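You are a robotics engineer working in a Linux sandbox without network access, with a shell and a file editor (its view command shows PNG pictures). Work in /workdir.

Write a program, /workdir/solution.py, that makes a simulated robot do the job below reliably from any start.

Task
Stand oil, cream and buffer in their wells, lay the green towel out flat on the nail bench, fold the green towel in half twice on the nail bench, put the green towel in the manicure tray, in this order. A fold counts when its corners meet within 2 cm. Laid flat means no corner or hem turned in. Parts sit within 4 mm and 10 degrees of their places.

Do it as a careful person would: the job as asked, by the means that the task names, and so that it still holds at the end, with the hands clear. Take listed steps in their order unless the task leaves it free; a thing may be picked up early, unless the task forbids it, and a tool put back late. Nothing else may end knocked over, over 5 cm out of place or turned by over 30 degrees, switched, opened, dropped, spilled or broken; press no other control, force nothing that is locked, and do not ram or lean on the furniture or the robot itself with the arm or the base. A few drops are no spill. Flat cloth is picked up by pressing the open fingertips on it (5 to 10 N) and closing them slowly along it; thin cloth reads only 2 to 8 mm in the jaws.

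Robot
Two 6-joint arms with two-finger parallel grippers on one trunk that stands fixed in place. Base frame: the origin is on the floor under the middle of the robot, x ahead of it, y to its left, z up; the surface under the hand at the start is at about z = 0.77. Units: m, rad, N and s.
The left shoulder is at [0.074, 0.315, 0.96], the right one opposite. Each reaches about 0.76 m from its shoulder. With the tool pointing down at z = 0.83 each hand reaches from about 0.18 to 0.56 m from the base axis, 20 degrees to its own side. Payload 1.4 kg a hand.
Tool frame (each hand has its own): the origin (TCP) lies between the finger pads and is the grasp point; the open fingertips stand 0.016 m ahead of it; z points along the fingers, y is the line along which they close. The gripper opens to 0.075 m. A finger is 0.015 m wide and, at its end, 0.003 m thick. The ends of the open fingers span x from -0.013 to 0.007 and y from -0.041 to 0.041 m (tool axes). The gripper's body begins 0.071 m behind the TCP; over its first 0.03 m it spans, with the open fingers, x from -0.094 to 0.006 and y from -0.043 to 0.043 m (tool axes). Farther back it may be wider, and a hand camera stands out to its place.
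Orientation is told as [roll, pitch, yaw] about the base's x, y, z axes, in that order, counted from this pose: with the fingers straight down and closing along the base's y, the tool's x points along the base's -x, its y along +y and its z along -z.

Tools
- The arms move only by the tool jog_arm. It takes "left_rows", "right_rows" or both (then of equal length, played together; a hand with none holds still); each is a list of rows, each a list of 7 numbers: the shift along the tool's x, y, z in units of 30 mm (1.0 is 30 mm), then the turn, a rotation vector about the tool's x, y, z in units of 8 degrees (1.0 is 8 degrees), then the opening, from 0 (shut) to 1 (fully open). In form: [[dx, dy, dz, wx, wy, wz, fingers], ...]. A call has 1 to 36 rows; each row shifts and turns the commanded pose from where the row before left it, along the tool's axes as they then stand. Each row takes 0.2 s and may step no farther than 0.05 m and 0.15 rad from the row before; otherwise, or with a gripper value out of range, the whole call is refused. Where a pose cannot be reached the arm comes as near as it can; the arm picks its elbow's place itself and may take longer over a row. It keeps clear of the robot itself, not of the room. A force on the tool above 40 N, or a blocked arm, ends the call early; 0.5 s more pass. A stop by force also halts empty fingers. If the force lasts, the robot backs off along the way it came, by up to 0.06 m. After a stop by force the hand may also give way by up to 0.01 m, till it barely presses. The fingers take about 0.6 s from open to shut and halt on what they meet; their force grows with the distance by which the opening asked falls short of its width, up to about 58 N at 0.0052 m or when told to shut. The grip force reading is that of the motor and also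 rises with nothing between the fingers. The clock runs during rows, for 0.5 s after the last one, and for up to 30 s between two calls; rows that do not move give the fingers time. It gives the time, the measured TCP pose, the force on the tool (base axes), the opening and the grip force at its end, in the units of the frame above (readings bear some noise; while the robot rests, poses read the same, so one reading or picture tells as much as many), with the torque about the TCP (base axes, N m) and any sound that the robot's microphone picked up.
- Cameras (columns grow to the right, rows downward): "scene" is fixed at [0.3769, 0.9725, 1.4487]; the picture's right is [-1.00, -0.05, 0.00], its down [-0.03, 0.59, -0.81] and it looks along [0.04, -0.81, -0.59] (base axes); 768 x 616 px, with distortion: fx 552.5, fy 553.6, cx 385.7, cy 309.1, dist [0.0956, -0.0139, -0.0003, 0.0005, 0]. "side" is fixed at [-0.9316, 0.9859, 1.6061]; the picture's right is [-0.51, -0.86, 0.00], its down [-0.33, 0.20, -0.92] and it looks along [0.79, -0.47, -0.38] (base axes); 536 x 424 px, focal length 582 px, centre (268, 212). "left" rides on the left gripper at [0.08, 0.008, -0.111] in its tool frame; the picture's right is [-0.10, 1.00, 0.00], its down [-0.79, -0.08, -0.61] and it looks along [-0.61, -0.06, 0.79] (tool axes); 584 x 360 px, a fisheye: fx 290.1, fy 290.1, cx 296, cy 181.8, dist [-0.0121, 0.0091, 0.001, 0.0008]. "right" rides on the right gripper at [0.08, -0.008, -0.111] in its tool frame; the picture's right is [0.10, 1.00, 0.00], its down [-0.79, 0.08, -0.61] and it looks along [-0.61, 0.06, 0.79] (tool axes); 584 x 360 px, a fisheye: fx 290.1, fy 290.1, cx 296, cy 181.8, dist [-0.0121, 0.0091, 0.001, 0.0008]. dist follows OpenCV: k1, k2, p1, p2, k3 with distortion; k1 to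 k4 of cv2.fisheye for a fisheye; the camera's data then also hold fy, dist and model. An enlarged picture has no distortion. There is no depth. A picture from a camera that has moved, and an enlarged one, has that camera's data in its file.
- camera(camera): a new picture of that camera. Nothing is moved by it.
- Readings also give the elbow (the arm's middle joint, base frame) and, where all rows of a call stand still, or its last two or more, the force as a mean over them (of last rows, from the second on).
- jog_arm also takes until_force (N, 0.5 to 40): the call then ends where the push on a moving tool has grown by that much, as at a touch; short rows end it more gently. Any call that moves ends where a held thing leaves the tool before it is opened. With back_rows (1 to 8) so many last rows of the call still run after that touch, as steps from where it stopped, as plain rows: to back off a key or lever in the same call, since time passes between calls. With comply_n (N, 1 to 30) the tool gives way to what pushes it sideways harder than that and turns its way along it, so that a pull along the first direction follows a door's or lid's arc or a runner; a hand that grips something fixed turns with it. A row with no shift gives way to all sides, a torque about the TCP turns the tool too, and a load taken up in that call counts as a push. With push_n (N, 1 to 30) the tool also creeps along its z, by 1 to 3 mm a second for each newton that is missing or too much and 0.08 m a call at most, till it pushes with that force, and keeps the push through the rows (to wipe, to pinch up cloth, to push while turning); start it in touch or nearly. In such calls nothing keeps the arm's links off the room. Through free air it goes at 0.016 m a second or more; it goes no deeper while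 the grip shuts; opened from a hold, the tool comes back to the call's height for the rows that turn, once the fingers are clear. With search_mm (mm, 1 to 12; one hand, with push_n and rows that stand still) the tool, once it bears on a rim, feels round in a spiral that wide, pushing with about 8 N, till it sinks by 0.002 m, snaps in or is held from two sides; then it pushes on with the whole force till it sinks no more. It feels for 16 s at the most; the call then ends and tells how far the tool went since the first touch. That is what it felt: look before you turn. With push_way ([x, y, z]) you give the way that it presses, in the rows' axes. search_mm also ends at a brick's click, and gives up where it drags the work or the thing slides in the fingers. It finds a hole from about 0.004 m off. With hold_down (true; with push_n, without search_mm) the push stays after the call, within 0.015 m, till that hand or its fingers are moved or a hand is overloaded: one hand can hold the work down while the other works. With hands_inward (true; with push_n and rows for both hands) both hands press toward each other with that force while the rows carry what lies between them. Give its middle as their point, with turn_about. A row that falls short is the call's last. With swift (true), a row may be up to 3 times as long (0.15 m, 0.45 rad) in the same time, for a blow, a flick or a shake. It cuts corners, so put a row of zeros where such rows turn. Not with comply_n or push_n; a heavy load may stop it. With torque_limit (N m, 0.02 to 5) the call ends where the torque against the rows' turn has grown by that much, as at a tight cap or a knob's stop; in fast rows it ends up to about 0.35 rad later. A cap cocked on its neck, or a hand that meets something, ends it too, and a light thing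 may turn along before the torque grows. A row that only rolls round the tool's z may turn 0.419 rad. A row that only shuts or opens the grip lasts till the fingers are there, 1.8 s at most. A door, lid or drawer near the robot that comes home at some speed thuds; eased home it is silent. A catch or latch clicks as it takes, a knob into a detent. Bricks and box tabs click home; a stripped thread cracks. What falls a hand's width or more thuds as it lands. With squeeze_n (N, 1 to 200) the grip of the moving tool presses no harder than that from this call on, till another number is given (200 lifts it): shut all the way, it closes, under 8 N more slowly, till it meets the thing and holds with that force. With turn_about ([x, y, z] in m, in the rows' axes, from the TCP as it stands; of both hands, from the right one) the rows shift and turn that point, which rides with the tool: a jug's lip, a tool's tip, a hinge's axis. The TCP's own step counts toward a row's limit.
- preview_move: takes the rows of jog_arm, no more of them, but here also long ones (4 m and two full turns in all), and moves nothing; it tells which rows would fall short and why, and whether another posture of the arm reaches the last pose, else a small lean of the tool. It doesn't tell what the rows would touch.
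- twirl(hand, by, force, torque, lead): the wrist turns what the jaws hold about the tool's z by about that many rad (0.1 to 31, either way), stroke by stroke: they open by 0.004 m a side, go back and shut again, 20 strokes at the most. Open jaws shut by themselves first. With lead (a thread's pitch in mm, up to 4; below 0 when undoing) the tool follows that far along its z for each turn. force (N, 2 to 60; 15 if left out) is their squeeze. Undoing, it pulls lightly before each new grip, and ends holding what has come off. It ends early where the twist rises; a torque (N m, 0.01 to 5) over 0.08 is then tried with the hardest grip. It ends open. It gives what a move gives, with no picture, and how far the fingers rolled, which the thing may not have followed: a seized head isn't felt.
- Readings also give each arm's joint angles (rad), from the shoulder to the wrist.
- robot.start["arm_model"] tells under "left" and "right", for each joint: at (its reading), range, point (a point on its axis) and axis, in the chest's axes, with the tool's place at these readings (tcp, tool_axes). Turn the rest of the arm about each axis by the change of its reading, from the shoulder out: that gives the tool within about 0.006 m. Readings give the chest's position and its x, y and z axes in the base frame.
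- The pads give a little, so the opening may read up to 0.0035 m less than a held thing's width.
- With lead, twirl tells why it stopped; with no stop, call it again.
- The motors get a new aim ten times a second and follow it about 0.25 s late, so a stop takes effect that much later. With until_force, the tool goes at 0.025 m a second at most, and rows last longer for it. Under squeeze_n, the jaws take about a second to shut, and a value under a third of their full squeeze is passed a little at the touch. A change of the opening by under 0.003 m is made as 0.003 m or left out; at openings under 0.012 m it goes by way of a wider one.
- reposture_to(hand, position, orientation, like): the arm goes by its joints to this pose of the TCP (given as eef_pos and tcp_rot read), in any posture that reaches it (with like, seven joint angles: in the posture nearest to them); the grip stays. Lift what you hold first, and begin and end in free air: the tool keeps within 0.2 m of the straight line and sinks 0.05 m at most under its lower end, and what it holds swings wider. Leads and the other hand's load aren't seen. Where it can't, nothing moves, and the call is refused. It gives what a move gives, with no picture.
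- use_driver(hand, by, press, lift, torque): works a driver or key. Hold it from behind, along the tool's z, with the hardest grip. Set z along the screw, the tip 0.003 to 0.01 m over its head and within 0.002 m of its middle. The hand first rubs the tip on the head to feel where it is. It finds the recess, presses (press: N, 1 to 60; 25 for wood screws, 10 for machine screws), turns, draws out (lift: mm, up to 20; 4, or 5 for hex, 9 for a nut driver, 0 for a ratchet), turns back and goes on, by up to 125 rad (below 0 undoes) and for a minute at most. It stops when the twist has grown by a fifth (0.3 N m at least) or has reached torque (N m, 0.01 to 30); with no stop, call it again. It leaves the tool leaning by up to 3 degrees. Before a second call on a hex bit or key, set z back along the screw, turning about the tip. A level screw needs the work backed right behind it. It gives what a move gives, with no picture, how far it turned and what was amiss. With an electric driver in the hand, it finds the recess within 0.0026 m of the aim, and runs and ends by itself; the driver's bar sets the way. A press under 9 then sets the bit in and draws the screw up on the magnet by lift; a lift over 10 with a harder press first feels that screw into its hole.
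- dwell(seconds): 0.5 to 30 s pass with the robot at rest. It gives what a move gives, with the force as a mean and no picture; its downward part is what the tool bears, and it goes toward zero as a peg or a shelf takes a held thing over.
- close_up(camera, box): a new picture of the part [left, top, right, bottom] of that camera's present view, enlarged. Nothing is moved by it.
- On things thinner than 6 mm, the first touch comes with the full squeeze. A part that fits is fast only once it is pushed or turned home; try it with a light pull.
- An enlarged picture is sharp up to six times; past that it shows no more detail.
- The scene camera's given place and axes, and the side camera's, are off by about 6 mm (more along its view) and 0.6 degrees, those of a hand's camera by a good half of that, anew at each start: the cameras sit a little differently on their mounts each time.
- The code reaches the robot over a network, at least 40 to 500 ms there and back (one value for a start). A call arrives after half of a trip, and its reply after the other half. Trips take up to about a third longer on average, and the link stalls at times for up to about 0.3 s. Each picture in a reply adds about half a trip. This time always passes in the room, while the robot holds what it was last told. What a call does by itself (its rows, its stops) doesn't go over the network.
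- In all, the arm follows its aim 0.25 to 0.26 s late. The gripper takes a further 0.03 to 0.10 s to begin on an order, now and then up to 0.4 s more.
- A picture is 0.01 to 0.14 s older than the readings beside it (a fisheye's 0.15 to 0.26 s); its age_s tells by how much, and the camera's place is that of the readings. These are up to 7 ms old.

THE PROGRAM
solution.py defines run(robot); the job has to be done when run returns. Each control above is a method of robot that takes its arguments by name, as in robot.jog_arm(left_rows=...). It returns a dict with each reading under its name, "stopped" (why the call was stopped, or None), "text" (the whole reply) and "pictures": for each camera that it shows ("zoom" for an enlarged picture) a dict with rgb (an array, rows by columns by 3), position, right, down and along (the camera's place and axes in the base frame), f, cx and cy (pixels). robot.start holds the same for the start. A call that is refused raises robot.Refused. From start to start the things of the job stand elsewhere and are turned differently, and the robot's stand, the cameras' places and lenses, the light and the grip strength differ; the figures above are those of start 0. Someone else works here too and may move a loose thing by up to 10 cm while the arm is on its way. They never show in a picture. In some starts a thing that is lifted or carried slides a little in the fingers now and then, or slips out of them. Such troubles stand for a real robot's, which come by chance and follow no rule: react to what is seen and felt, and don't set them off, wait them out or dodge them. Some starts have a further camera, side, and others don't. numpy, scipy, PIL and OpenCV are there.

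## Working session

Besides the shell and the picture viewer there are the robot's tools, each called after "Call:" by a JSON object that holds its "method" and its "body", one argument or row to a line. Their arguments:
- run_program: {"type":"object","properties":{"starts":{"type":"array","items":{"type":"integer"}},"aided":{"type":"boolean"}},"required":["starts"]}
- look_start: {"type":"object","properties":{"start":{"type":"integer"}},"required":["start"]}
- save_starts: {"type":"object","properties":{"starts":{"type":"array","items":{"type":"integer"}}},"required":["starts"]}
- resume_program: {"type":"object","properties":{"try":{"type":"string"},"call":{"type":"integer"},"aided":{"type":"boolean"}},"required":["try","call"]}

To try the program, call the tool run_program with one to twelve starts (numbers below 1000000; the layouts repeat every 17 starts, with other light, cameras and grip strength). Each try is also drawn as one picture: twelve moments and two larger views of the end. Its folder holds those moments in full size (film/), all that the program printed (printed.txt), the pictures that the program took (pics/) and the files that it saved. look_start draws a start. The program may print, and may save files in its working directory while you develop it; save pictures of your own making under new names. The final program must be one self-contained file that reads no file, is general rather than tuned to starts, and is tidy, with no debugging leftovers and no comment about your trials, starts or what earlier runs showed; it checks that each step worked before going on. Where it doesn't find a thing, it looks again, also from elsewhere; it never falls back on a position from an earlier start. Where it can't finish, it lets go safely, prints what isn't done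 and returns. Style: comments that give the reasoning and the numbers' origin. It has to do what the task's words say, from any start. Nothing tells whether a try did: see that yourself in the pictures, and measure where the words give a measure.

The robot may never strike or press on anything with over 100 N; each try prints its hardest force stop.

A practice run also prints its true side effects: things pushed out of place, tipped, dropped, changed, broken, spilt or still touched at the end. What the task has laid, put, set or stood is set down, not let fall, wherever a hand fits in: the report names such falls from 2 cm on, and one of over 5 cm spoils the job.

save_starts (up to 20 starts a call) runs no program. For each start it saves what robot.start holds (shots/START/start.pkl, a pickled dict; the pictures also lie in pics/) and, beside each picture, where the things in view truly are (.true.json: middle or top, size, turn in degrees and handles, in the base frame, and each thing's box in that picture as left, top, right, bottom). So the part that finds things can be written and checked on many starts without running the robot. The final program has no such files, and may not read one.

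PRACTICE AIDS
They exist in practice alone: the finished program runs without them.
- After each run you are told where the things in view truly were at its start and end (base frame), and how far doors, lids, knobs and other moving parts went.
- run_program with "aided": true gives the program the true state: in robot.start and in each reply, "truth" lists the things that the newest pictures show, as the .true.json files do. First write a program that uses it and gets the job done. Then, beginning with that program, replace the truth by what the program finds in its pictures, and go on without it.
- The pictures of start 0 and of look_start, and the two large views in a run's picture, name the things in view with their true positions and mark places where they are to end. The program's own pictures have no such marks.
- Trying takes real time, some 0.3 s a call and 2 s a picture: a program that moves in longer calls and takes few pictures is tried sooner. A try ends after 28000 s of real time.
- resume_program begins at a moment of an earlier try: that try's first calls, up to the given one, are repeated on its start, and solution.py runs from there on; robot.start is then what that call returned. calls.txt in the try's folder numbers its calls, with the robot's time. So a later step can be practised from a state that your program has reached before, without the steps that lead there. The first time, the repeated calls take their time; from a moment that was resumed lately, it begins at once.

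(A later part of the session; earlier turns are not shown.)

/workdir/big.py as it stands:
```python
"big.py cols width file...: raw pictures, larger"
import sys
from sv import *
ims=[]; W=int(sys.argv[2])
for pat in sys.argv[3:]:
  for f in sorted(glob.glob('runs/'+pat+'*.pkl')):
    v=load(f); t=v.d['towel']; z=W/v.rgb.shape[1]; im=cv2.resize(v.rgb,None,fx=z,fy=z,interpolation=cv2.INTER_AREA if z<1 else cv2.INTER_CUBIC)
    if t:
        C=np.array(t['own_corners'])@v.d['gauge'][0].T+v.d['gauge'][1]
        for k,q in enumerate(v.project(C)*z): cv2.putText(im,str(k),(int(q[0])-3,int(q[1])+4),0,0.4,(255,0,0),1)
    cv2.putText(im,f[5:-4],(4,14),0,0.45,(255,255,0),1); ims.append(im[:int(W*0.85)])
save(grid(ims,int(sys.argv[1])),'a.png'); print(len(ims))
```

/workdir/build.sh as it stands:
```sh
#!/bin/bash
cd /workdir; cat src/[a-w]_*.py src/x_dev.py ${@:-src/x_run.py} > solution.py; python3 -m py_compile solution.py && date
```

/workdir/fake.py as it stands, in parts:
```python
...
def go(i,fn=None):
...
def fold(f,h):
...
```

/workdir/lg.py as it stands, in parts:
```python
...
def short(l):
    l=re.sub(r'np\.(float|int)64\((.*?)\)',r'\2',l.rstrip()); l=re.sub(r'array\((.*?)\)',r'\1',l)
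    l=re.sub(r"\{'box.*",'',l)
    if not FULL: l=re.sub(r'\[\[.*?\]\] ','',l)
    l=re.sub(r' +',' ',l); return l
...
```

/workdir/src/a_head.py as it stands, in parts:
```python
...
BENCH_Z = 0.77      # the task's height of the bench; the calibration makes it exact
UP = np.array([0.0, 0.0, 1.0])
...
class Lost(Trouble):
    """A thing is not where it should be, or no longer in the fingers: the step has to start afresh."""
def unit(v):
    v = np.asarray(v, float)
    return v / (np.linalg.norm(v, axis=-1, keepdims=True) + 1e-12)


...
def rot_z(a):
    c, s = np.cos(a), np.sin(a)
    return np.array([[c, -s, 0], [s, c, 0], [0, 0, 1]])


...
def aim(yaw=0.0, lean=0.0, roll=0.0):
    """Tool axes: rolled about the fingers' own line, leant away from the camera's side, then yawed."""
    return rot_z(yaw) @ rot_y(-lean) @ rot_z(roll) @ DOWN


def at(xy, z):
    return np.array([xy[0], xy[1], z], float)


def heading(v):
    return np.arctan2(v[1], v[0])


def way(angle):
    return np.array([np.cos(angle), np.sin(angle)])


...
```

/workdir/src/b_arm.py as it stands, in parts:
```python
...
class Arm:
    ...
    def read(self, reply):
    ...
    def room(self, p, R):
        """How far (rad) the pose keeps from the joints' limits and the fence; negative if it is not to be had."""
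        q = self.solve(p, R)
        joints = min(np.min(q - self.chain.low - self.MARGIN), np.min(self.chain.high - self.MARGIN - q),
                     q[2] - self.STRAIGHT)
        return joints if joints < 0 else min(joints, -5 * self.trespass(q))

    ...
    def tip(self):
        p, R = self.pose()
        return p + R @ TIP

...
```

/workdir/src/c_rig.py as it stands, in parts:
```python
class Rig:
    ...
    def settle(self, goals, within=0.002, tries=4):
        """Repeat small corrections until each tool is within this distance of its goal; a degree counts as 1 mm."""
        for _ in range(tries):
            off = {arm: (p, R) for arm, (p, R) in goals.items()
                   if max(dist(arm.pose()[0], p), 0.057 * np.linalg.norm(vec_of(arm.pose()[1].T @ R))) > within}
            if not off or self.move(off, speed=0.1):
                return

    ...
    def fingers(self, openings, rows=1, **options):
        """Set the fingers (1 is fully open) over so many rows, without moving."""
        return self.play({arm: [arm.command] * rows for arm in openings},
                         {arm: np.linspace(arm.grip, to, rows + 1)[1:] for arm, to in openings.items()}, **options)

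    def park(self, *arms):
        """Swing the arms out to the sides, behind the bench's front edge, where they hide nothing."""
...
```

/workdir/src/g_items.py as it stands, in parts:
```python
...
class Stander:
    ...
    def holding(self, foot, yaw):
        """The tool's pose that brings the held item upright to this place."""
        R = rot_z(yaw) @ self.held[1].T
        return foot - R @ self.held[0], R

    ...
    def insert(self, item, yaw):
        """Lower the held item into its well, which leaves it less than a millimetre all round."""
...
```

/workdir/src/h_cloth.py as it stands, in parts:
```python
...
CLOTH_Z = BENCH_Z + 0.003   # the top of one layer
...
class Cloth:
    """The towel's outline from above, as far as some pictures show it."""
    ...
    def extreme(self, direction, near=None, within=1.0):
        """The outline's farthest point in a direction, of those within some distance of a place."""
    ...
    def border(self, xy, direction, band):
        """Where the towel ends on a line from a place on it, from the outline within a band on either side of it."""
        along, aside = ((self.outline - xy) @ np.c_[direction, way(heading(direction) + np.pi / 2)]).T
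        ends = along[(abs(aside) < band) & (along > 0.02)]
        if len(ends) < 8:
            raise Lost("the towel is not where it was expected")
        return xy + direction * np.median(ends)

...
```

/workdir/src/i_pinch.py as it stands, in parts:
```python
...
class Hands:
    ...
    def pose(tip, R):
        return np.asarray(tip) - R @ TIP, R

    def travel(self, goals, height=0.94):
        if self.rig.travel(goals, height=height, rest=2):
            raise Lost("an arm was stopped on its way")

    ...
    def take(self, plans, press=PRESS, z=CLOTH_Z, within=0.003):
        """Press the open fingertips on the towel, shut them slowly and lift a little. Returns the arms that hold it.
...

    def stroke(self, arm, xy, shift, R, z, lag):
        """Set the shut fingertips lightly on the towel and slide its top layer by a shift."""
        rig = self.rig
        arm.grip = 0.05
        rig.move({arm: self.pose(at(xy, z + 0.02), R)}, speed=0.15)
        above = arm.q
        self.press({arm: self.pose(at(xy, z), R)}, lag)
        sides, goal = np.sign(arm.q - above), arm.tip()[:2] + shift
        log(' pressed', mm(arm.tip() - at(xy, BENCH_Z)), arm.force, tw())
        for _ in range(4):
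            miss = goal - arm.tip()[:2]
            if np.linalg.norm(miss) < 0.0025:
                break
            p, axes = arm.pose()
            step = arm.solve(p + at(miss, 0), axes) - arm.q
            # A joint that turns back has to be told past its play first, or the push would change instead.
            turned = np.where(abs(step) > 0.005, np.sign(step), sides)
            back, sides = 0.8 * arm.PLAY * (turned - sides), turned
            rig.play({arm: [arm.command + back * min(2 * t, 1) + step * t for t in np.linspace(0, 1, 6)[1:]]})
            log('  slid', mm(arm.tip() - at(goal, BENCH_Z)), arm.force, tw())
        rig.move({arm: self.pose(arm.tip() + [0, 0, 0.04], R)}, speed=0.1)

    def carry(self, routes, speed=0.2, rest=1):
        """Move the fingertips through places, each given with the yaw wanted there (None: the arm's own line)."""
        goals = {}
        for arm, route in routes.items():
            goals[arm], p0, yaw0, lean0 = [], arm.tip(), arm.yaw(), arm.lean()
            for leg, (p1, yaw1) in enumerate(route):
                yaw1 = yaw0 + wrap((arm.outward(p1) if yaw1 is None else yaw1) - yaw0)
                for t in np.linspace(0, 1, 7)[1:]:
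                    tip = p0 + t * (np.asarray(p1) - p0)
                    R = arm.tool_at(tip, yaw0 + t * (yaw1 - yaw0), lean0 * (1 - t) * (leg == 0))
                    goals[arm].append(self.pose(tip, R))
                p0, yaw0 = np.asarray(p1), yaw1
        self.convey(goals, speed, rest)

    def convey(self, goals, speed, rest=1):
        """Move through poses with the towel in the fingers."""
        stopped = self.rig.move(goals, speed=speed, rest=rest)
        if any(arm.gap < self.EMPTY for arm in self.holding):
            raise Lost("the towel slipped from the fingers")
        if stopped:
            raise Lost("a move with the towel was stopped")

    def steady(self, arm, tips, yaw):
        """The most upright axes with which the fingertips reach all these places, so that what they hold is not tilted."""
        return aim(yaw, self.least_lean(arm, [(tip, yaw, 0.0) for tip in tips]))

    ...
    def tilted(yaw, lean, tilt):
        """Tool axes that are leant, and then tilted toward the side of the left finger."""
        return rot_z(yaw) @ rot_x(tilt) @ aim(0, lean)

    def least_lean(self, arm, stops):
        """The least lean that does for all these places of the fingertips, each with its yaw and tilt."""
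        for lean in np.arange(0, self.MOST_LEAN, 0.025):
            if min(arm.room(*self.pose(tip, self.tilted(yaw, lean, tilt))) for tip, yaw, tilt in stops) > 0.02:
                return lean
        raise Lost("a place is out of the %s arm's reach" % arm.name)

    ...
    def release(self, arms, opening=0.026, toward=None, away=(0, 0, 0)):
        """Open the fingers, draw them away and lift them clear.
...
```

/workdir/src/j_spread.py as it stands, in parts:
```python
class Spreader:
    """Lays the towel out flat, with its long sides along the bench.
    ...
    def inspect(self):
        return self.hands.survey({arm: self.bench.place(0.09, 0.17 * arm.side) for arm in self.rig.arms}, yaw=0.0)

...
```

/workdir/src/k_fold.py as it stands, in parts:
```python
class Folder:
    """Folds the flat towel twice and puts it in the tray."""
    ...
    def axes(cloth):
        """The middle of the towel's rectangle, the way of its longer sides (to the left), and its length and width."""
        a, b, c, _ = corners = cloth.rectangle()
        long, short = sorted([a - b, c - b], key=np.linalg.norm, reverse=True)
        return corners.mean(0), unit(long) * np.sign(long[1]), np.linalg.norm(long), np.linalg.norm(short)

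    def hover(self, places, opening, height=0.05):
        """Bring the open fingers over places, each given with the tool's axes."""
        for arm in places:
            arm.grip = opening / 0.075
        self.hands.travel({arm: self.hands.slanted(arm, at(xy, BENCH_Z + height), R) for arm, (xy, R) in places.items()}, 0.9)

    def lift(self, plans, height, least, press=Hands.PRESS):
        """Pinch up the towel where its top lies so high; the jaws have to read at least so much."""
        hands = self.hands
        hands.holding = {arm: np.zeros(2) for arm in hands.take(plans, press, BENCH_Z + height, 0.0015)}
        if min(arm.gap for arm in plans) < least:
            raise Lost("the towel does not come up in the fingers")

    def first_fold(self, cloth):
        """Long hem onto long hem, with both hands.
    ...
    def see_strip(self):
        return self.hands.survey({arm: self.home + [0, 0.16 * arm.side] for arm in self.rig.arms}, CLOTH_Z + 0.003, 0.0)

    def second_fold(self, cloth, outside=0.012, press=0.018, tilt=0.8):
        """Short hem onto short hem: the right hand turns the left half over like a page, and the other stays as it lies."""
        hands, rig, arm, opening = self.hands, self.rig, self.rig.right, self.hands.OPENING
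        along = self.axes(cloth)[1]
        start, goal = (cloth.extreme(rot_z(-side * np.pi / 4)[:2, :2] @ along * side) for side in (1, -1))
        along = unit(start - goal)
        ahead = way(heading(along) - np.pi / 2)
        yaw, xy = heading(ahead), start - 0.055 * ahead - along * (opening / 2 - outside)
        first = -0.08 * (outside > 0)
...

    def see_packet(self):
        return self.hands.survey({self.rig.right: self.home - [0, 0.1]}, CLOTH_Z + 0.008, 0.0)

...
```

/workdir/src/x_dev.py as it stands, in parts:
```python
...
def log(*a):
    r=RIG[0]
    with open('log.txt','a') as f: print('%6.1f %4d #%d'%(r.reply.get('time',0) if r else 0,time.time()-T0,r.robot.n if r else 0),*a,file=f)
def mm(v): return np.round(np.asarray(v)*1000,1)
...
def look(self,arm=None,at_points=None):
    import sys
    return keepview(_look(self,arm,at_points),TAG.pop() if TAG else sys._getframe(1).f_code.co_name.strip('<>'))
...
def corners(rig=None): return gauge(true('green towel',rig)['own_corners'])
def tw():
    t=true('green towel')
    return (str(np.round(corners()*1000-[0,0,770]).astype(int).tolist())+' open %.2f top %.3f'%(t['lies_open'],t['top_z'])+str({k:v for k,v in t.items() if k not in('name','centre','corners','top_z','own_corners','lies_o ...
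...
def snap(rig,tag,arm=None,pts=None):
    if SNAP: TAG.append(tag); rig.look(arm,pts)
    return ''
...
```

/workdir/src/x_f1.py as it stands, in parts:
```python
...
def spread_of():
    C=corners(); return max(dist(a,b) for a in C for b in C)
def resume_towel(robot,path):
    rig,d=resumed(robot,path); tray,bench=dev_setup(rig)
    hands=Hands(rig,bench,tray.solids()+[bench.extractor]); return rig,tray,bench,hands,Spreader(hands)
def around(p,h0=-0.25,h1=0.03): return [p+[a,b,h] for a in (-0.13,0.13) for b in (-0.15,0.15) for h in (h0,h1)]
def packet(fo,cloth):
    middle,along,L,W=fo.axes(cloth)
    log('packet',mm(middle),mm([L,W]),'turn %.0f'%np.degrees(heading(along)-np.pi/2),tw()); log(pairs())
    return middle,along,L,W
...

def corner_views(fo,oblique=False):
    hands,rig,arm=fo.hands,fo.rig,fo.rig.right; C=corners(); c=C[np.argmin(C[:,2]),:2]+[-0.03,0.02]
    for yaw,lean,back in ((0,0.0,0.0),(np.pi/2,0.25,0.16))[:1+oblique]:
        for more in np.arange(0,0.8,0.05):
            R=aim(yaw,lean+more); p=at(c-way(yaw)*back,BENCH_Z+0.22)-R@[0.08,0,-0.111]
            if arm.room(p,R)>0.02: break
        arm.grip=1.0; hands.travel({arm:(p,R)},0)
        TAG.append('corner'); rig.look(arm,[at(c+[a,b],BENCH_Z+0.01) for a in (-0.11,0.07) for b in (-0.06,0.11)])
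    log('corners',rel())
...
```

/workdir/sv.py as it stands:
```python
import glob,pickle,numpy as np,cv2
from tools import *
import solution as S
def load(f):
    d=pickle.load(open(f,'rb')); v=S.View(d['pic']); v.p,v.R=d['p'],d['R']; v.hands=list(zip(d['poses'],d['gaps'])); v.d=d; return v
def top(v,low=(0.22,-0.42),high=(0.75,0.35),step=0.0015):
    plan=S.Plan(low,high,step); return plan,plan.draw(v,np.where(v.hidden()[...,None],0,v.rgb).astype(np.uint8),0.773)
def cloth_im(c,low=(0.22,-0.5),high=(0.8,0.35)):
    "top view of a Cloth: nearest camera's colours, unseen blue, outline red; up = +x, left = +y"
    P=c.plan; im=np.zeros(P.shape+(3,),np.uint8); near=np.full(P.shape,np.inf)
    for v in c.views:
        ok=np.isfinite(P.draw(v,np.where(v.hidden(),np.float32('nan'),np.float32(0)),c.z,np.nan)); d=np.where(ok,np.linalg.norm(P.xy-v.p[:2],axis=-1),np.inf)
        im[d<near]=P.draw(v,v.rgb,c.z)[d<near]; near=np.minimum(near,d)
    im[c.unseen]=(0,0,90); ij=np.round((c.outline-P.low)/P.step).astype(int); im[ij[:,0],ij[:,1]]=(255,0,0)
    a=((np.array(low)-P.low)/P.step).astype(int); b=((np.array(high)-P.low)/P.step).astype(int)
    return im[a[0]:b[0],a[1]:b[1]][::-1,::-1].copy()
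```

```bash
cd /workdir; cut -c1-300 runs/026_start12/log.txt | sed 's/np.float64//g; s/array//g'
```

```text
 299.6    5 #130 cached
 299.6    5 #130 bench edge -4.4 middle -37.0 mirror -3.9 gauge -0.1
 306.0   32 #135  centre left [-3.7 -0. ] true 2.2 272.4
 306.0   39 #136  centre right [-8.  -0.1] true 7.3 264.1
 313.9   57 #141  press left [-0.9 -0.1 -0.7] [ 1.  -0.7  8.7] lean 0 yaw -89 open 48
 313.9   57 #141  press right [ 0.5  0.2 -3.6] [3.5 0.9 8.3] lean 0 yaw -270 open 48
 322.1  102 #142  shut left [ 1.7  0.1 -1.2] 4.5 
 322.1  102 #142  shut right [ 0.8 -0.1 -3.9] 5.0 
 323.6  114 #143  took [('left', (4.5)), ('right', (5.0))] [[378, 240, 3], [383, -171, 3], [615, -167, 3], [612, 246, 3]] open 0.89 top 0.807
 327.4  136 #144  hangs [(4.5), (4.8)] [([550.7,  52.9, 913.6]), ([ 550.5, -285.8,  900.5])] [20, 19] [[541, 87, 23], [546, -317, 10], [552, -315, 13], [547, 88, 26]] open 0.11 top 0.930
 330.5  158 #145  down [([393.9,  61.7, 781.1]), ([ 394.7, -281.5,  784. ])] [[506, 95, 3], [511, -317, 3], [518, -314, 7], [518, 98, 3]] open 0.50 top 0.803
 339.7  189 #150 packet [ 455.9 -111.6] [419.2 140.8] turn 0 [[507, 95, 3], [511, -317, 3], [518, -315, 7], [518, 98, 3]] open 0.51 top 0.802
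 339.7  189 #150 pairs 03:[-11, -3, 0] 12:[-7, -2, -4] max 415
 339.7  189 #150 layers [1 2 0 3]
 349.4  211 #153  ends [512.3  95.2] [ 511.5 -316.5] near [-3.  -1.5] true 5.1 0.3 hem [-55.   -0.8] [[507, 95, 3], [511, -317, 3], [518, -315, 7], [518, 98, 3]] open 0.51 top 0.802
 355.6  230 #157  press right [2.5 0.8 2.4] [ 0.3 -0.4  6.2] lean 29 yaw -0 open 48
 358.8  252 #158  shut right [  7.7 -11.5   3.1] 7.0 
 360.1  263 #159  took [('right', (6.7))] [[507, 97, 31], [508, -306, 3], [515, -303, 7], [515, 102, 36]] open 0.47 top 0.819
 360.1  263 #159  dragged 12.5 [[507, 97, 31], [508, -306, 3], [515, -303, 7], [515, 102, 36]] open 0.47 top 0.819
 367.1  316 #161  down 4.2 [-1.  -0.  14.9] [[508, -276, 30], [511, -311, 3], [518, -307, 6], [520, -270, 44]] open 0.27 top 0.830
 368.9  324 #162  open [[515, -276, 27], [509, -311, 3], [515, -308, 6], [516, -304, 38]] open 0.27 top 0.814 
 377.9  354 #167 corners ([[7, 2, 3], [8, 34, 23], [10, 1, 19]], 'base', ([ 509.4, -310.8,  773. ]), 'max 42')
 377.9  354 #167 want [-6.  4.] lag 0.007
 385.8  372 #170  pressed [-0.5 -0.2  7.7] [-0.4 -0.7  5.4] [[516, -278, 20], [509, -311, 3], [516, -309, 8], [520, -309, 22]] open 0.27 top 0.810
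 387.5  381 #171   slid [ 5.9 -3.4  6.4] [ 9.5 -1.1  4.3] [[516, -279, 18], [509, -311, 3], [516, -309, 9], [520, -309, 20]] open 0.27 top 0.810
 389.2  390 #172   slid [ 5.2 -2.6  6.9] [ 9.9 -1.5  3.3] [[515, -279, 19], [509, -311, 3], [516, -309, 9], [520, -309, 20]] open 0.27 top 0.810
 391.0  400 #173   slid [ 2.5 -0.7  6.9] [ 9.1 -1.3  3.5] [[513, -277, 19], [507, -309, 3], [514, -307, 9], [517, -307, 20]] open 0.27 top 0.809
 392.7  410 #174   slid [0.7 0.7 6.7] [ 9.4 -0.8  3.9] [[511, -276, 19], [505, -308, 3], [512, -305, 9], [516, -306, 20]] open 0.26 top 0.809
 396.2  424 #177 corners ([[7, 2, 4], [10, 34, 21], [11, 0, 17]], 'base', ([ 506.4, -308.8,  773. ]), 'max 41')
 396.2  424 #177 want [-7.  5.] lag 0.007
 400.7  437 #179  pressed [-0.2  0.8  9.9] [0.7 0.1 3. ] [[515, -277, 22], [507, -309, 3], [513, -307, 7], [518, -308, 21]] open 0.27 top 0.810
 402.5  444 #180   slid [ 6.4 -3.9  7.6] [10.1 -1.   2.3] [[514, -277, 19], [506, -309, 3], [513, -306, 8], [517, -307, 19]] open 0.27 top 0.809
 404.2  453 #181   slid [2.1 0.6 7.8] [10.1 -1.4  1.6] [[510, -272, 20], [503, -304, 3], [509, -301, 8], [513, -302, 19]] open 0.27 top 0.809
 407.7  466 #184 corners ([[7, 2, 4], [10, 33, 22], [10, 0, 16]], 'base', ([ 504.4, -306.8,  773. ]), 'max 41')
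 407.7  466 #184 want [-6.  5.] lag 0.007
 412.1  479 #186  pressed [ 1.5 -0.2  9.8] [ 0.9 -0.1  3.1] [[514, -276, 19], [504, -307, 3], [511, -305, 7], [514, -306, 21]] open 0.27 top 0.810
 413.8  488 #187   slid [ 4.6 -3.1  7.8] [ 9.1 -0.9  2. ] [[512, -275, 17], [503, -305, 3], [510, -303, 8], [513, -304, 18]] open 0.27 top 0.810
 415.5  499 #188   slid [ 1.5 -0.4  7.8] [10.3 -1.5  2.9] [[509, -272, 17], [500, -302, 3], [507, -300, 8], [511, -301, 18]] open 0.27 top 0.809
 418.8  515 #191 corners ([[6, 2, 4], [10, 31, 23], [10, -1, 16]], 'base', ([ 502.4, -305.8,  773. ]), 'max 40')
 418.8  515 #191 want [-6.  6.] lag 0.011
 425.0  545 #194  pressed [1.4 0.7 8. ] [ 0.3 -1.6  5.1] [[514, -274, 20], [504, -305, 3], [511, -302, 7], [515, -304, 18]] open 0.27 top 0.810
 426.7  556 #195   slid [ 5.7 -4.6  6.4] [ 9.5 -2.5  3.2] [[513, -275, 18], [504, -304, 3], [511, -302, 7], [514, -303, 18]] open 0.27 top 0.809
 428.4  569 #196   slid [ 2.8 -0.3  6.6] [ 9.9 -1.8  3.1] [[511, -271, 18], [501, -299, 3], [508, -297, 7], [512, -299, 17]] open 0.27 top 0.809
 430.2  580 #197   slid [2.  0.7 6.4] [ 8.7 -1.8  2.4] [[510, -270, 18], [501, -298, 3], [507, -296, 7], [511, -298, 17]] open 0.27 top 0.809
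 433.4  596 #200 corners ([[7, 2, 4], [12, 32, 23], [10, -1, 16]], 'base', ([ 501.4, -304.8,  773. ]), 'max 41')
 439.6  614 #204 corners ([[7, 2, 4], [12, 32, 23], [10, -1, 16]], 'base', ([ 501.4, -304.8,  773. ]), 'max 41')
 445.7  632 #206 packet [ 450.4 -198. ] [212.4 143.1] turn -3 [[513, -273, 26], [501, -305, 3], [508, -303, 7], [511, -306, 19]] open 0.27 top 0.809
 445.7  632 #206 pairs 03:[2, 33, 7] 12:[-7, -2, -4] 01:[12, 32, 23] 32:[3, -3, 12] max 41
 456.7  663 #209  fold [-0.2 -2.6] lean 17
 463.0  690 #213  press left [-1.   0.5  7.8] [ 2.5 -1.5  9.5] lean 23 yaw -3 open 55
 466.1  727 #215  shut left [  8.2 -32.    9.9] 7.8 
 467.8  740 #216  took [('left', (7.6))] [[507, -290, 25], [490, -320, 3], [497, -319, 7], [500, -322, 20]] open 0.24 top 0.835
 471.5  775 #218  enters 7.6 [[538, -4, 25], [522, -35, 3], [529, -34, 7], [533, -36, 21]] open 0.23 top 0.850 
 473.8  796 #220  down [486.  209.9 794.9] [[538, 55, 25], [522, 23, 3], [530, 24, 7], [533, 22, 21]] open 0.25 top 0.824 
 479.9  829 #224 packet [484.6 143.4] [219.6 145.8] turn -10 [[538, 57, 25], [522, 26, 3], [530, 27, 7], [533, 25, 21]] open 0.27 top 0.804
 479.9  829 #224 pairs 03:[5, 32, 4] 12:[-8, -1, -4] 01:[16, 31, 22] 32:[3, -2, 14] max 41
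 479.9  829 #224 corners ([[8, 1, 4], [16, 31, 22], [11, -1, 18]], 'base', ([522. ,  26.2, 773. ]), 'max 41')
 479.9  829 #224 end
```

```bash
cd /workdir; ls runs/026_start12/*.pkl | xargs -n1 basename | tr '\n' ' '; python3 big.py 2 760 '026_start12/s00[89]' '026_start12/s01[45]'
```

```text
s001_survey.pkl s002_survey.pkl s003_first_fold.pkl s004_first_fold.pkl s005_survey.pkl s006_survey.pkl s007_second_fold.pkl s008_corner.pkl s009_corner.pkl s010_corner.pkl s011_corner.pkl s012_corner.pkl s013_corner.pkl s014_corner.pkl s015_corner.pkl s016_survey.pkl s017_into_tray.pkl s018_shut.pkl s019_enter.pkl s020_down.pkl s021_survey.pkl 4
```

View /workdir/v/a.png

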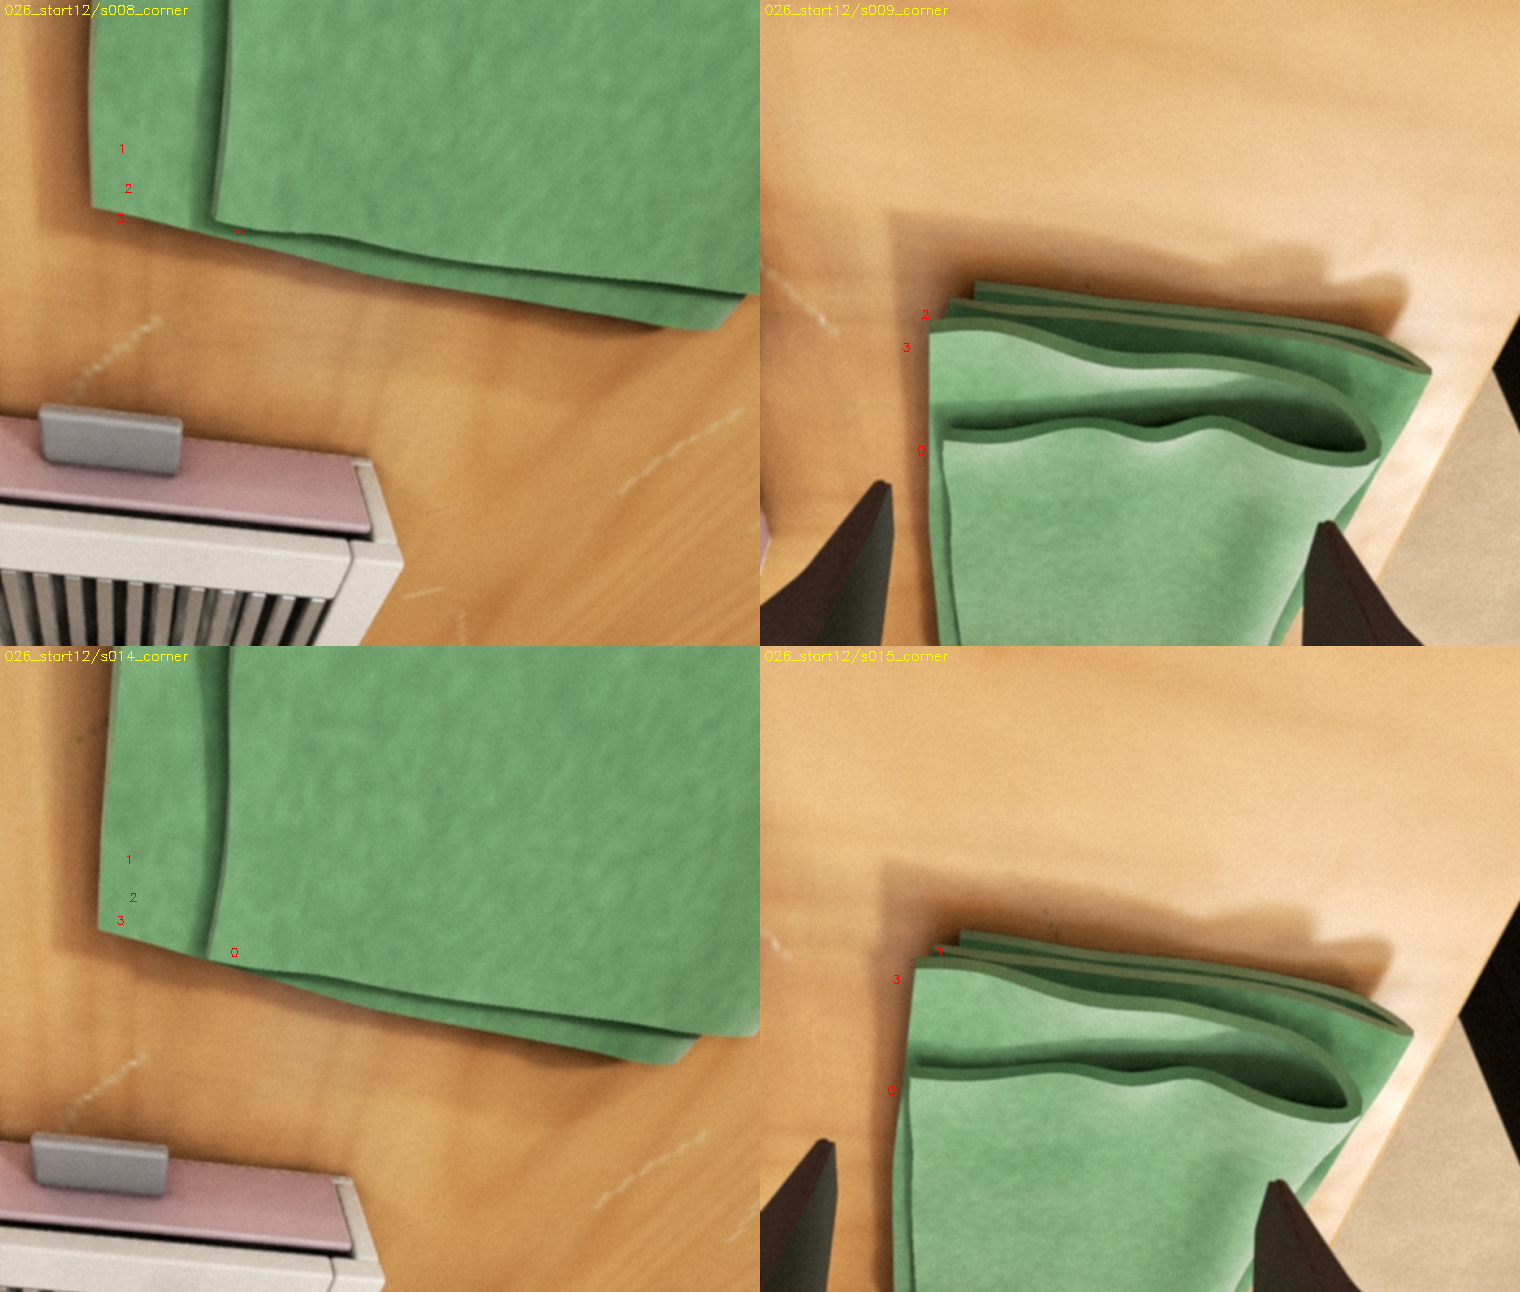

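```bash
cd /workdir
python3 - <<'E'
s=open('src/i_pinch.py').read()
a=s.index("    def stroke("); b=s.index("    def carry(")
s=s[:a]+s[b:]
open('src/i_pinch.py','w').write(s)
s=open('src/k_fold.py').read()
a=s.index("    def second_fold("); b=s.index("    def see_packet(")
s=s[:a]+'''    def second_fold(self, cloth, opening=0.07, outside=0.01, press=0.018, inset=0.04, tilt=0.8):
        """Short hem onto short hem: the right hand turns the left half over like a page, and the other stays as it lies."""
        hands, rig, arm = self.hands, self.rig, self.rig.right
        along = self.axes(cloth)[1]
        start, goal = (cloth.extreme(rot_z(-side * np.pi / 4)[:2, :2] @ along * side) for side in (1, -1))
        along = unit(start - goal)
        ahead = way(heading(along) - np.pi / 2)
        yaw, xy = heading(ahead), start - inset * ahead - along * (opening / 2 - outside)
        first = -0.05 * (outside > 0)
        lean = hands.least_lean(arm, [(at(xy + 0.01 * along, BENCH_Z + h), yaw, first) for h in (-0.01, 0.04)])
        R = hands.tilted(yaw, lean, first)
        rig.park(rig.left)
        self.hover({arm: (xy, R)}, opening)
        near = Cloth([rig.look(arm)], CLOTH_Z + 0.003)
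        start = near.extreme(ahead + along, start, 0.05)
        xy = near.border(xy - 0.02 * along, along, 0.012) - along * (opening / 2 - outside)
        self.lift({arm: (xy, R, -along * opening / 2)}, 0.005, 0.006, press)
        spot = hands.pinched[arm]
        over = lambda xy, h, tilt: hands.pose(at(xy, BENCH_Z + h), hands.tilted(yaw, lean, tilt))
        # By as much as the hand fell short of its sweep, the towel has been dragged to the left.
        dragged = opening / 2 - np.dot(xy - spot, along)
        end = goal + along * (dragged + opening - outside - 0.017) + ahead * (np.dot(spot - start, ahead) - 0.004)
        log(' dragged', mm(dragged), tw(), snap(rig, 'lifted', None, around(arm.tip(), -0.04, 0.02)))
        # The arc keeps inside the circle round the fold, so that the lower half is never pulled at.
        route = [over(spot + s * (end - spot), h, share * tilt) for s, h, share in (
            (0.15, 0.055, 0), (0.4, 0.08, 0), (0.6, 0.08, 0), (0.82, 0.06, 0.6), (0.94, 0.035, 1), (1, 0.016, 1))]
        hands.convey({arm: route[:3]}, 0.1)
        log(' mid', mm(arm.gap), tw(), snap(rig, 'mid', None, around(arm.tip(), -0.08, 0.02)))
        if arm.gap < 0.006:
            hands.convey({arm: route[1::-1] + [over(spot, 0.02, 0)]}, 0.1)
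            raise Lost("a layer slipped from the fingers")
        hands.convey({arm: route[3:]}, 0.1)
        rig.settle({arm: route[-1]}, 0.003, 1)
        log(' down', mm(arm.gap), mm(arm.tip() - at(end, BENCH_Z)), tw(), snap(rig, 'down', None, around(arm.tip(), -0.02, 0.02)))
        # Freed, the pinched hem springs open. The lower finger is then drawn out from under it.
        hands.release([arm], opening, {arm: UP}, at(-opening * along, 0.01))

'''+s[b:]
open('src/k_fold.py','w').write(s)
s=open('src/x_f1.py').read()
s=s[:s.index('def corner_views')]+'''
def corner_views(fo,which=(1,)):
    hands,rig,arm=fo.hands,fo.rig,fo.rig.right; C=corners(); c=C[np.argmin(C[:,2]),:2]+[-0.03,0.02]
    for k in which:
        yaw,lean,back=((0,0.0,0.0),(np.pi/2,0.25,0.16))[k]
        for more in np.arange(0,0.8,0.05):
            R=aim(yaw,lean+more); p=at(c-way(yaw)*back,BENCH_Z+0.22)-R@[0.08,0,-0.111]
            if arm.room(p,R)>0.02: break
        arm.grip=1.0; hands.travel({arm:(p,R)},0)
        TAG.append('corner'); rig.look(arm,[at(c+[a,b],BENCH_Z+0.01) for a in (-0.11,0.07) for b in (-0.06,0.11)])
    log('corners',rel())
def layers():
    C=corners(); return C[LAY[0]]
LAY=[np.array([1,2,3,0])]
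def rel():
    L=layers(); return np.round(1000*(L-L[0])).astype(int)[1:].tolist(),'base',mm(L[0]),'max %.0f'%(1000*spread_of())
def dress(fo,lag):
    hands,rig,arm=fo.hands,fo.rig,fo.rig.right; op=0.045
    L=layers(); shift=L[0,:2]+[0.006,0.005]-L[3,:2]; log('want',mm(shift),'lag',lag)
    xy=L[3,:2]+[-0.028,0.012+op/2]
    R=hands.steady(arm,[at(xy,BENCH_Z+h) for h in (-0.01,0.05)],0.0)
    fo.hover({arm:(xy,R)},op,0.06)
    got=hands.take({arm:(xy,R,(0,op/2))},lag,z=BENCH_Z+0.014)
    if got:
        hands.holding[arm]=np.zeros(2); end=xy+[0,op/2]+shift
        hands.convey({arm:[hands.pose(at(end,BENCH_Z+h),R) for h in (0.04,0.022)]},0.08); rig.settle({arm:hands.pose(at(end,BENCH_Z+0.022),R)},0.002,1)
        log(' down',mm(arm.gap),mm(arm.tip()-at(end,BENCH_Z)),tw())
    hands.release([arm],0.055,{arm:(0,-1,0)}); corner_views(fo)
@guarded
def run(robot):
    global SNAP
    rig,tray,bench,hands,sp=resume_towel(robot,'/workdir/runs/018_start12/ck_laid3.pkl')
    fo=Folder(sp); arm=rig.right
    fo.first_fold(sp.inspect()); cloth=fo.see_strip(); packet(fo,cloth)
    SNAP=True
    for args,squeeze in (((0.07,0.01,0.018),200),((0.07,0.01,0.018),12),((0.06,-0.014,0.03),200)):
        if squeeze!=200 or args[1]<0: rig.fingers({arm:1.0},squeeze_n=squeeze)
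        try: fo.second_fold(cloth,*args); break
        except Lost as e:
            log('LOST',e)
            hands.convey({arm:[hands.pose(at(hands.pinched[arm],BENCH_Z+0.008),arm.pose()[1])]},0.1) if arm.gap>hands.EMPTY else None
            hands.release([arm],0.07,{arm:(0,1,0)}); cloth=fo.see_strip(); packet(fo,cloth)
    corner_views(fo,(0,1)); SNAP=False
    if spread_of()<0.08: dress(fo,0.005)
'''
open('src/x_f1.py','w').write(s)
E
./build.sh src/x_f1.py; cat > /tmp/t1.py <<'E'
import sys; sys.path.insert(0,'/workdir')
import fake, solution as S, numpy as np
def f(fk,h):
    fake.fold(fk,h)
    fo=S.Folder(S.Spreader(h)); arm=h.rig.right; x,y=fo.home
    S.corners=lambda rig=None: np.array([[x+.07,y-.2,.773],[x+.07,y-.2,.777],[x+.07,y-.2,.781],[x+.07,y-.18,.79]]); S.LAY[0]=np.arange(4)
    S.corner_views(fo,(0,1)); S.dress(fo,0.005); print(open('log.txt').read()[-400:])
fake.go(12,f)
E
python3 /tmp/t1.py 2>&1 | cut -c1-200
```

```text
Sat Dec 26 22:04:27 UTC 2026
  lean [[0, 22], [24, 51], [25, 26]][-4.2 21.9  3. ] 8.0 
 117.7    1 #57  took [('right', np.float64(8.0))] [[517, -315, 3], [517, -315, 7], [517, -315, 11], [517, -295, 20]] open 0.24 top 0.844
 119.2    1 #58  down 8.0 [ 0.7  0.5 23.7] [[517, -315, 3], [517, -315, 7], [517, -315, 11], [517, -295, 20]] open 0.24 top 0.844
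 127.9    1 #62 corners ([[0, 0, 4], [0, 0, 8], [0, 20, 17]], 'base', array([ 517., -315.,  773.]), 'max 26')

 clear (np.float64(0.006949018030455209), 'right', (np.float64(0.13), np.float64(-0.29), np.float64(0.02))) time 128
```

Call:
{"method": "resume_program", "body": {
  "try": "018_start12",
  "call": 130,
  "aided": true
}}

```text
start 12: the program ran to its end; ended at 406 s after 54 calls; force stops 0; side effects: none; picture: runs/027_start12/film.png
truly, at the start (base frame, m): manicure tray middle [0.517, 0.395, 0.781], turned -90.0 degrees; cuticle oil middle [0.457, 0.32, 0.817], turned -80.0 degrees; hand cream middle [0.472, 0.465, 0.799], turned -105.0 degrees; nail buffer middle [0.442, 0.39, 0.821], turned -78.0 degrees; green towel middle [0.471, -0.302, 0.796], its own corners [[0.513, -0.245, 0.773], [0.363, -0.262, 0.773], [0.385, -0.25, 0.81], [0.585, -0.409, 0.791]], 24% lying open; nail bench top [0.572, 0.065, 0.77], turned -90.0 degrees; manicure tray top [0.487, 0.395, 0.776], turned -90.0 degrees
truly, at the end (base frame, m): manicure tray middle [0.517, 0.395, 0.781], turned -90.0 degrees; cuticle oil middle [0.457, 0.32, 0.817], turned -80.0 degrees; hand cream middle [0.472, 0.465, 0.799], turned -105.0 degrees; nail buffer middle [0.442, 0.39, 0.821], turned -78.0 degrees; green towel middle [0.461, -0.193, 0.782], its own corners [[0.535, -0.263, 0.8], [0.516, -0.297, 0.773], [0.524, -0.292, 0.776], [0.523, -0.294, 0.796]], 26% lying open; nail bench top [0.572, 0.065, 0.77], turned -90.0 degrees; manicure tray top [0.487, 0.395, 0.776], turned -90.0 degrees; dust extractor switch middle [0.581, -0.44, 0.799], turned to -18.0 degrees (shut -18.0, open 18.0); dust extractor drawer middle [0.661, -0.305, 0.789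], slid to -0.0 (shut 0.0, open 0.16); worn gel swatch middle [0.692, -0.305, 0.847], turned -90.0 degrees; dust filter middle [0.672, -0.305, 0.798], turned -90.0 degrees; dust extractor middle [0.692, -0.335, 0.807], turned -90.0 degrees; pink t-shirt middle [0.509, -0.559, 0.803], its own corners (two of the hem, then the upper outer ends) [[0.5, -0.479, 0.771], [0.51, -0.551, 0.771], [0.409, -0.607, 0.771], [0.581, -0.503, 0.771]], the middle of its top edge [0.484, -0.644, 0.775], 20% lying open; nail drill switch middle [0.704, -0.615, 0.87], slid to -0.0 (shut 0.0, open 0.012); nail drill middle [0.72, -0.615, 0.878], turned -90.0 degrees; nail drill dock middle [0.712, -0.615, 0.802], turned -90.0 degrees
truly, parts that move: dust extractor drawer slides from 0 (shut) to 160 (open) mm: -0 at the start, -0 to -0 on the way, -0 at the end; dust extractor switch turns from -18 (shut) to 18 (open) degrees: -18 at the start, -18 to -18 on the way, -18 at the end; make-up mirror switch turns from -18 (shut) to 18 (open) degrees: -18 at the start, -18 to -18 on the way, -18 at the end; nail cupboard right door turns from 0 (shut) to 100 (open) degrees: 0 at the start, 0 to 0 on the way, 0 at the end; nail drill switch slides from 0 (shut) to 12 (open) mm: -0 at the start, -0 to -0 on the way, -0 at the end
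```

```bash
cd /workdir; tail -n +11 runs/027_start12/log.txt | cut -c1-260 | sed 's/np.float64//g; s/array//g'; ls runs/027_start12/*.pkl | xargs -n1 basename | tr '\n' ' '
```

```text
 329.7  108 #144  down [([395.1,  59.6, 782. ]), ([ 395.2, -282.9,  783.6])] [[512, 93, 3], [511, -319, 3], [518, -315, 6], [520, 96, 6]] open 0.50 top 0.802
 339.8  126 #149 packet [ 456.8 -113.2] [418.5 142.5] turn 0 [[512, 93, 3], [510, -319, 3], [518, -315, 6], [520, 96, 6]] open 0.51 top 0.802
 339.8  126 #149 pairs 03:[-8, -3, -3] 12:[-8, -4, -3] max 415
 356.9  153 #157  press right [1.7 2.2 1.1] [3.6 5.4 7.6] lean 26 yaw -0 open 70
 360.0  170 #159  shut right [  8.6 -12.4   3.3] 8.1 
 361.7  179 #160  took [('right', (7.8))] [[523, 65, 36], [511, -296, 3], [519, -292, 6], [531, 72, 40]] open 0.46 top 0.834
 361.7  186 #161  dragged 22.7 [[523, 65, 36], [511, -296, 3], [519, -292, 6], [531, 72, 40]] open 0.46 top 0.834 
 365.1  211 #163  mid 7.8 [[510, -129, 75], [511, -296, 3], [519, -292, 6], [519, -122, 80]] open 0.30 top 0.876 
 370.4  246 #166  down 6.7 [-0.2  0.6 16.8] [[511, -235, 21], [511, -299, 3], [518, -294, 6], [520, -243, 35]] open 0.27 top 0.835 
 372.4  264 #168  open [[512, -253, 52], [509, -302, 3], [517, -298, 6], [512, -273, 62]] open 0.27 top 0.832 
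 381.8  294 #173 corners ([[8, 4, 2], [7, 3, 23], [6, 28, 25]], 'base', ([ 509.4, -302.8,  773. ]), 'max 38')
 381.8  294 #173 want [ -0.1 -23. ] lag 0.005
 389.5  309 #176  press right [ 1.4  1.3 13.3] [-0.4  0.4  3.4] lean 1 yaw -0 open 45
 392.6  328 #177  shut right [-1.6 15.1  9. ] 2.2 
 394.0  335 #178  took [('right', (2.0))] [[527, -236, 43], [515, -295, 3], [523, -290, 6], [521, -293, 26]] open 0.26 top 0.813
 396.7  348 #180  down 2.0 [ 0.4  0.2 25.6] [[530, -250, 42], [514, -296, 3], [522, -291, 6], [521, -294, 26]] open 0.26 top 0.812
 405.6  372 #184 corners ([[8, 5, 3], [7, 3, 23], [19, 34, 27]], 'base', ([ 514.4, -295.8,  773. ]), 'max 47')
 405.6  372 #184 end
s001_survey.pkl s002_survey.pkl s003_first_fold.pkl s004_first_fold.pkl s005_survey.pkl s006_survey.pkl s007_second_fold.pkl s008_shut.pkl s009_lifted.pkl s010_mid.pkl s011_down.pkl s012_open.pkl s013_corner.pkl s014_corner.pkl s015_corner.pkl 
```

```bash
cd /workdir; python3 big.py 3 540 '027_start12/s00[89]' '027_start12/s01[0-5]'
```

```text
8
```

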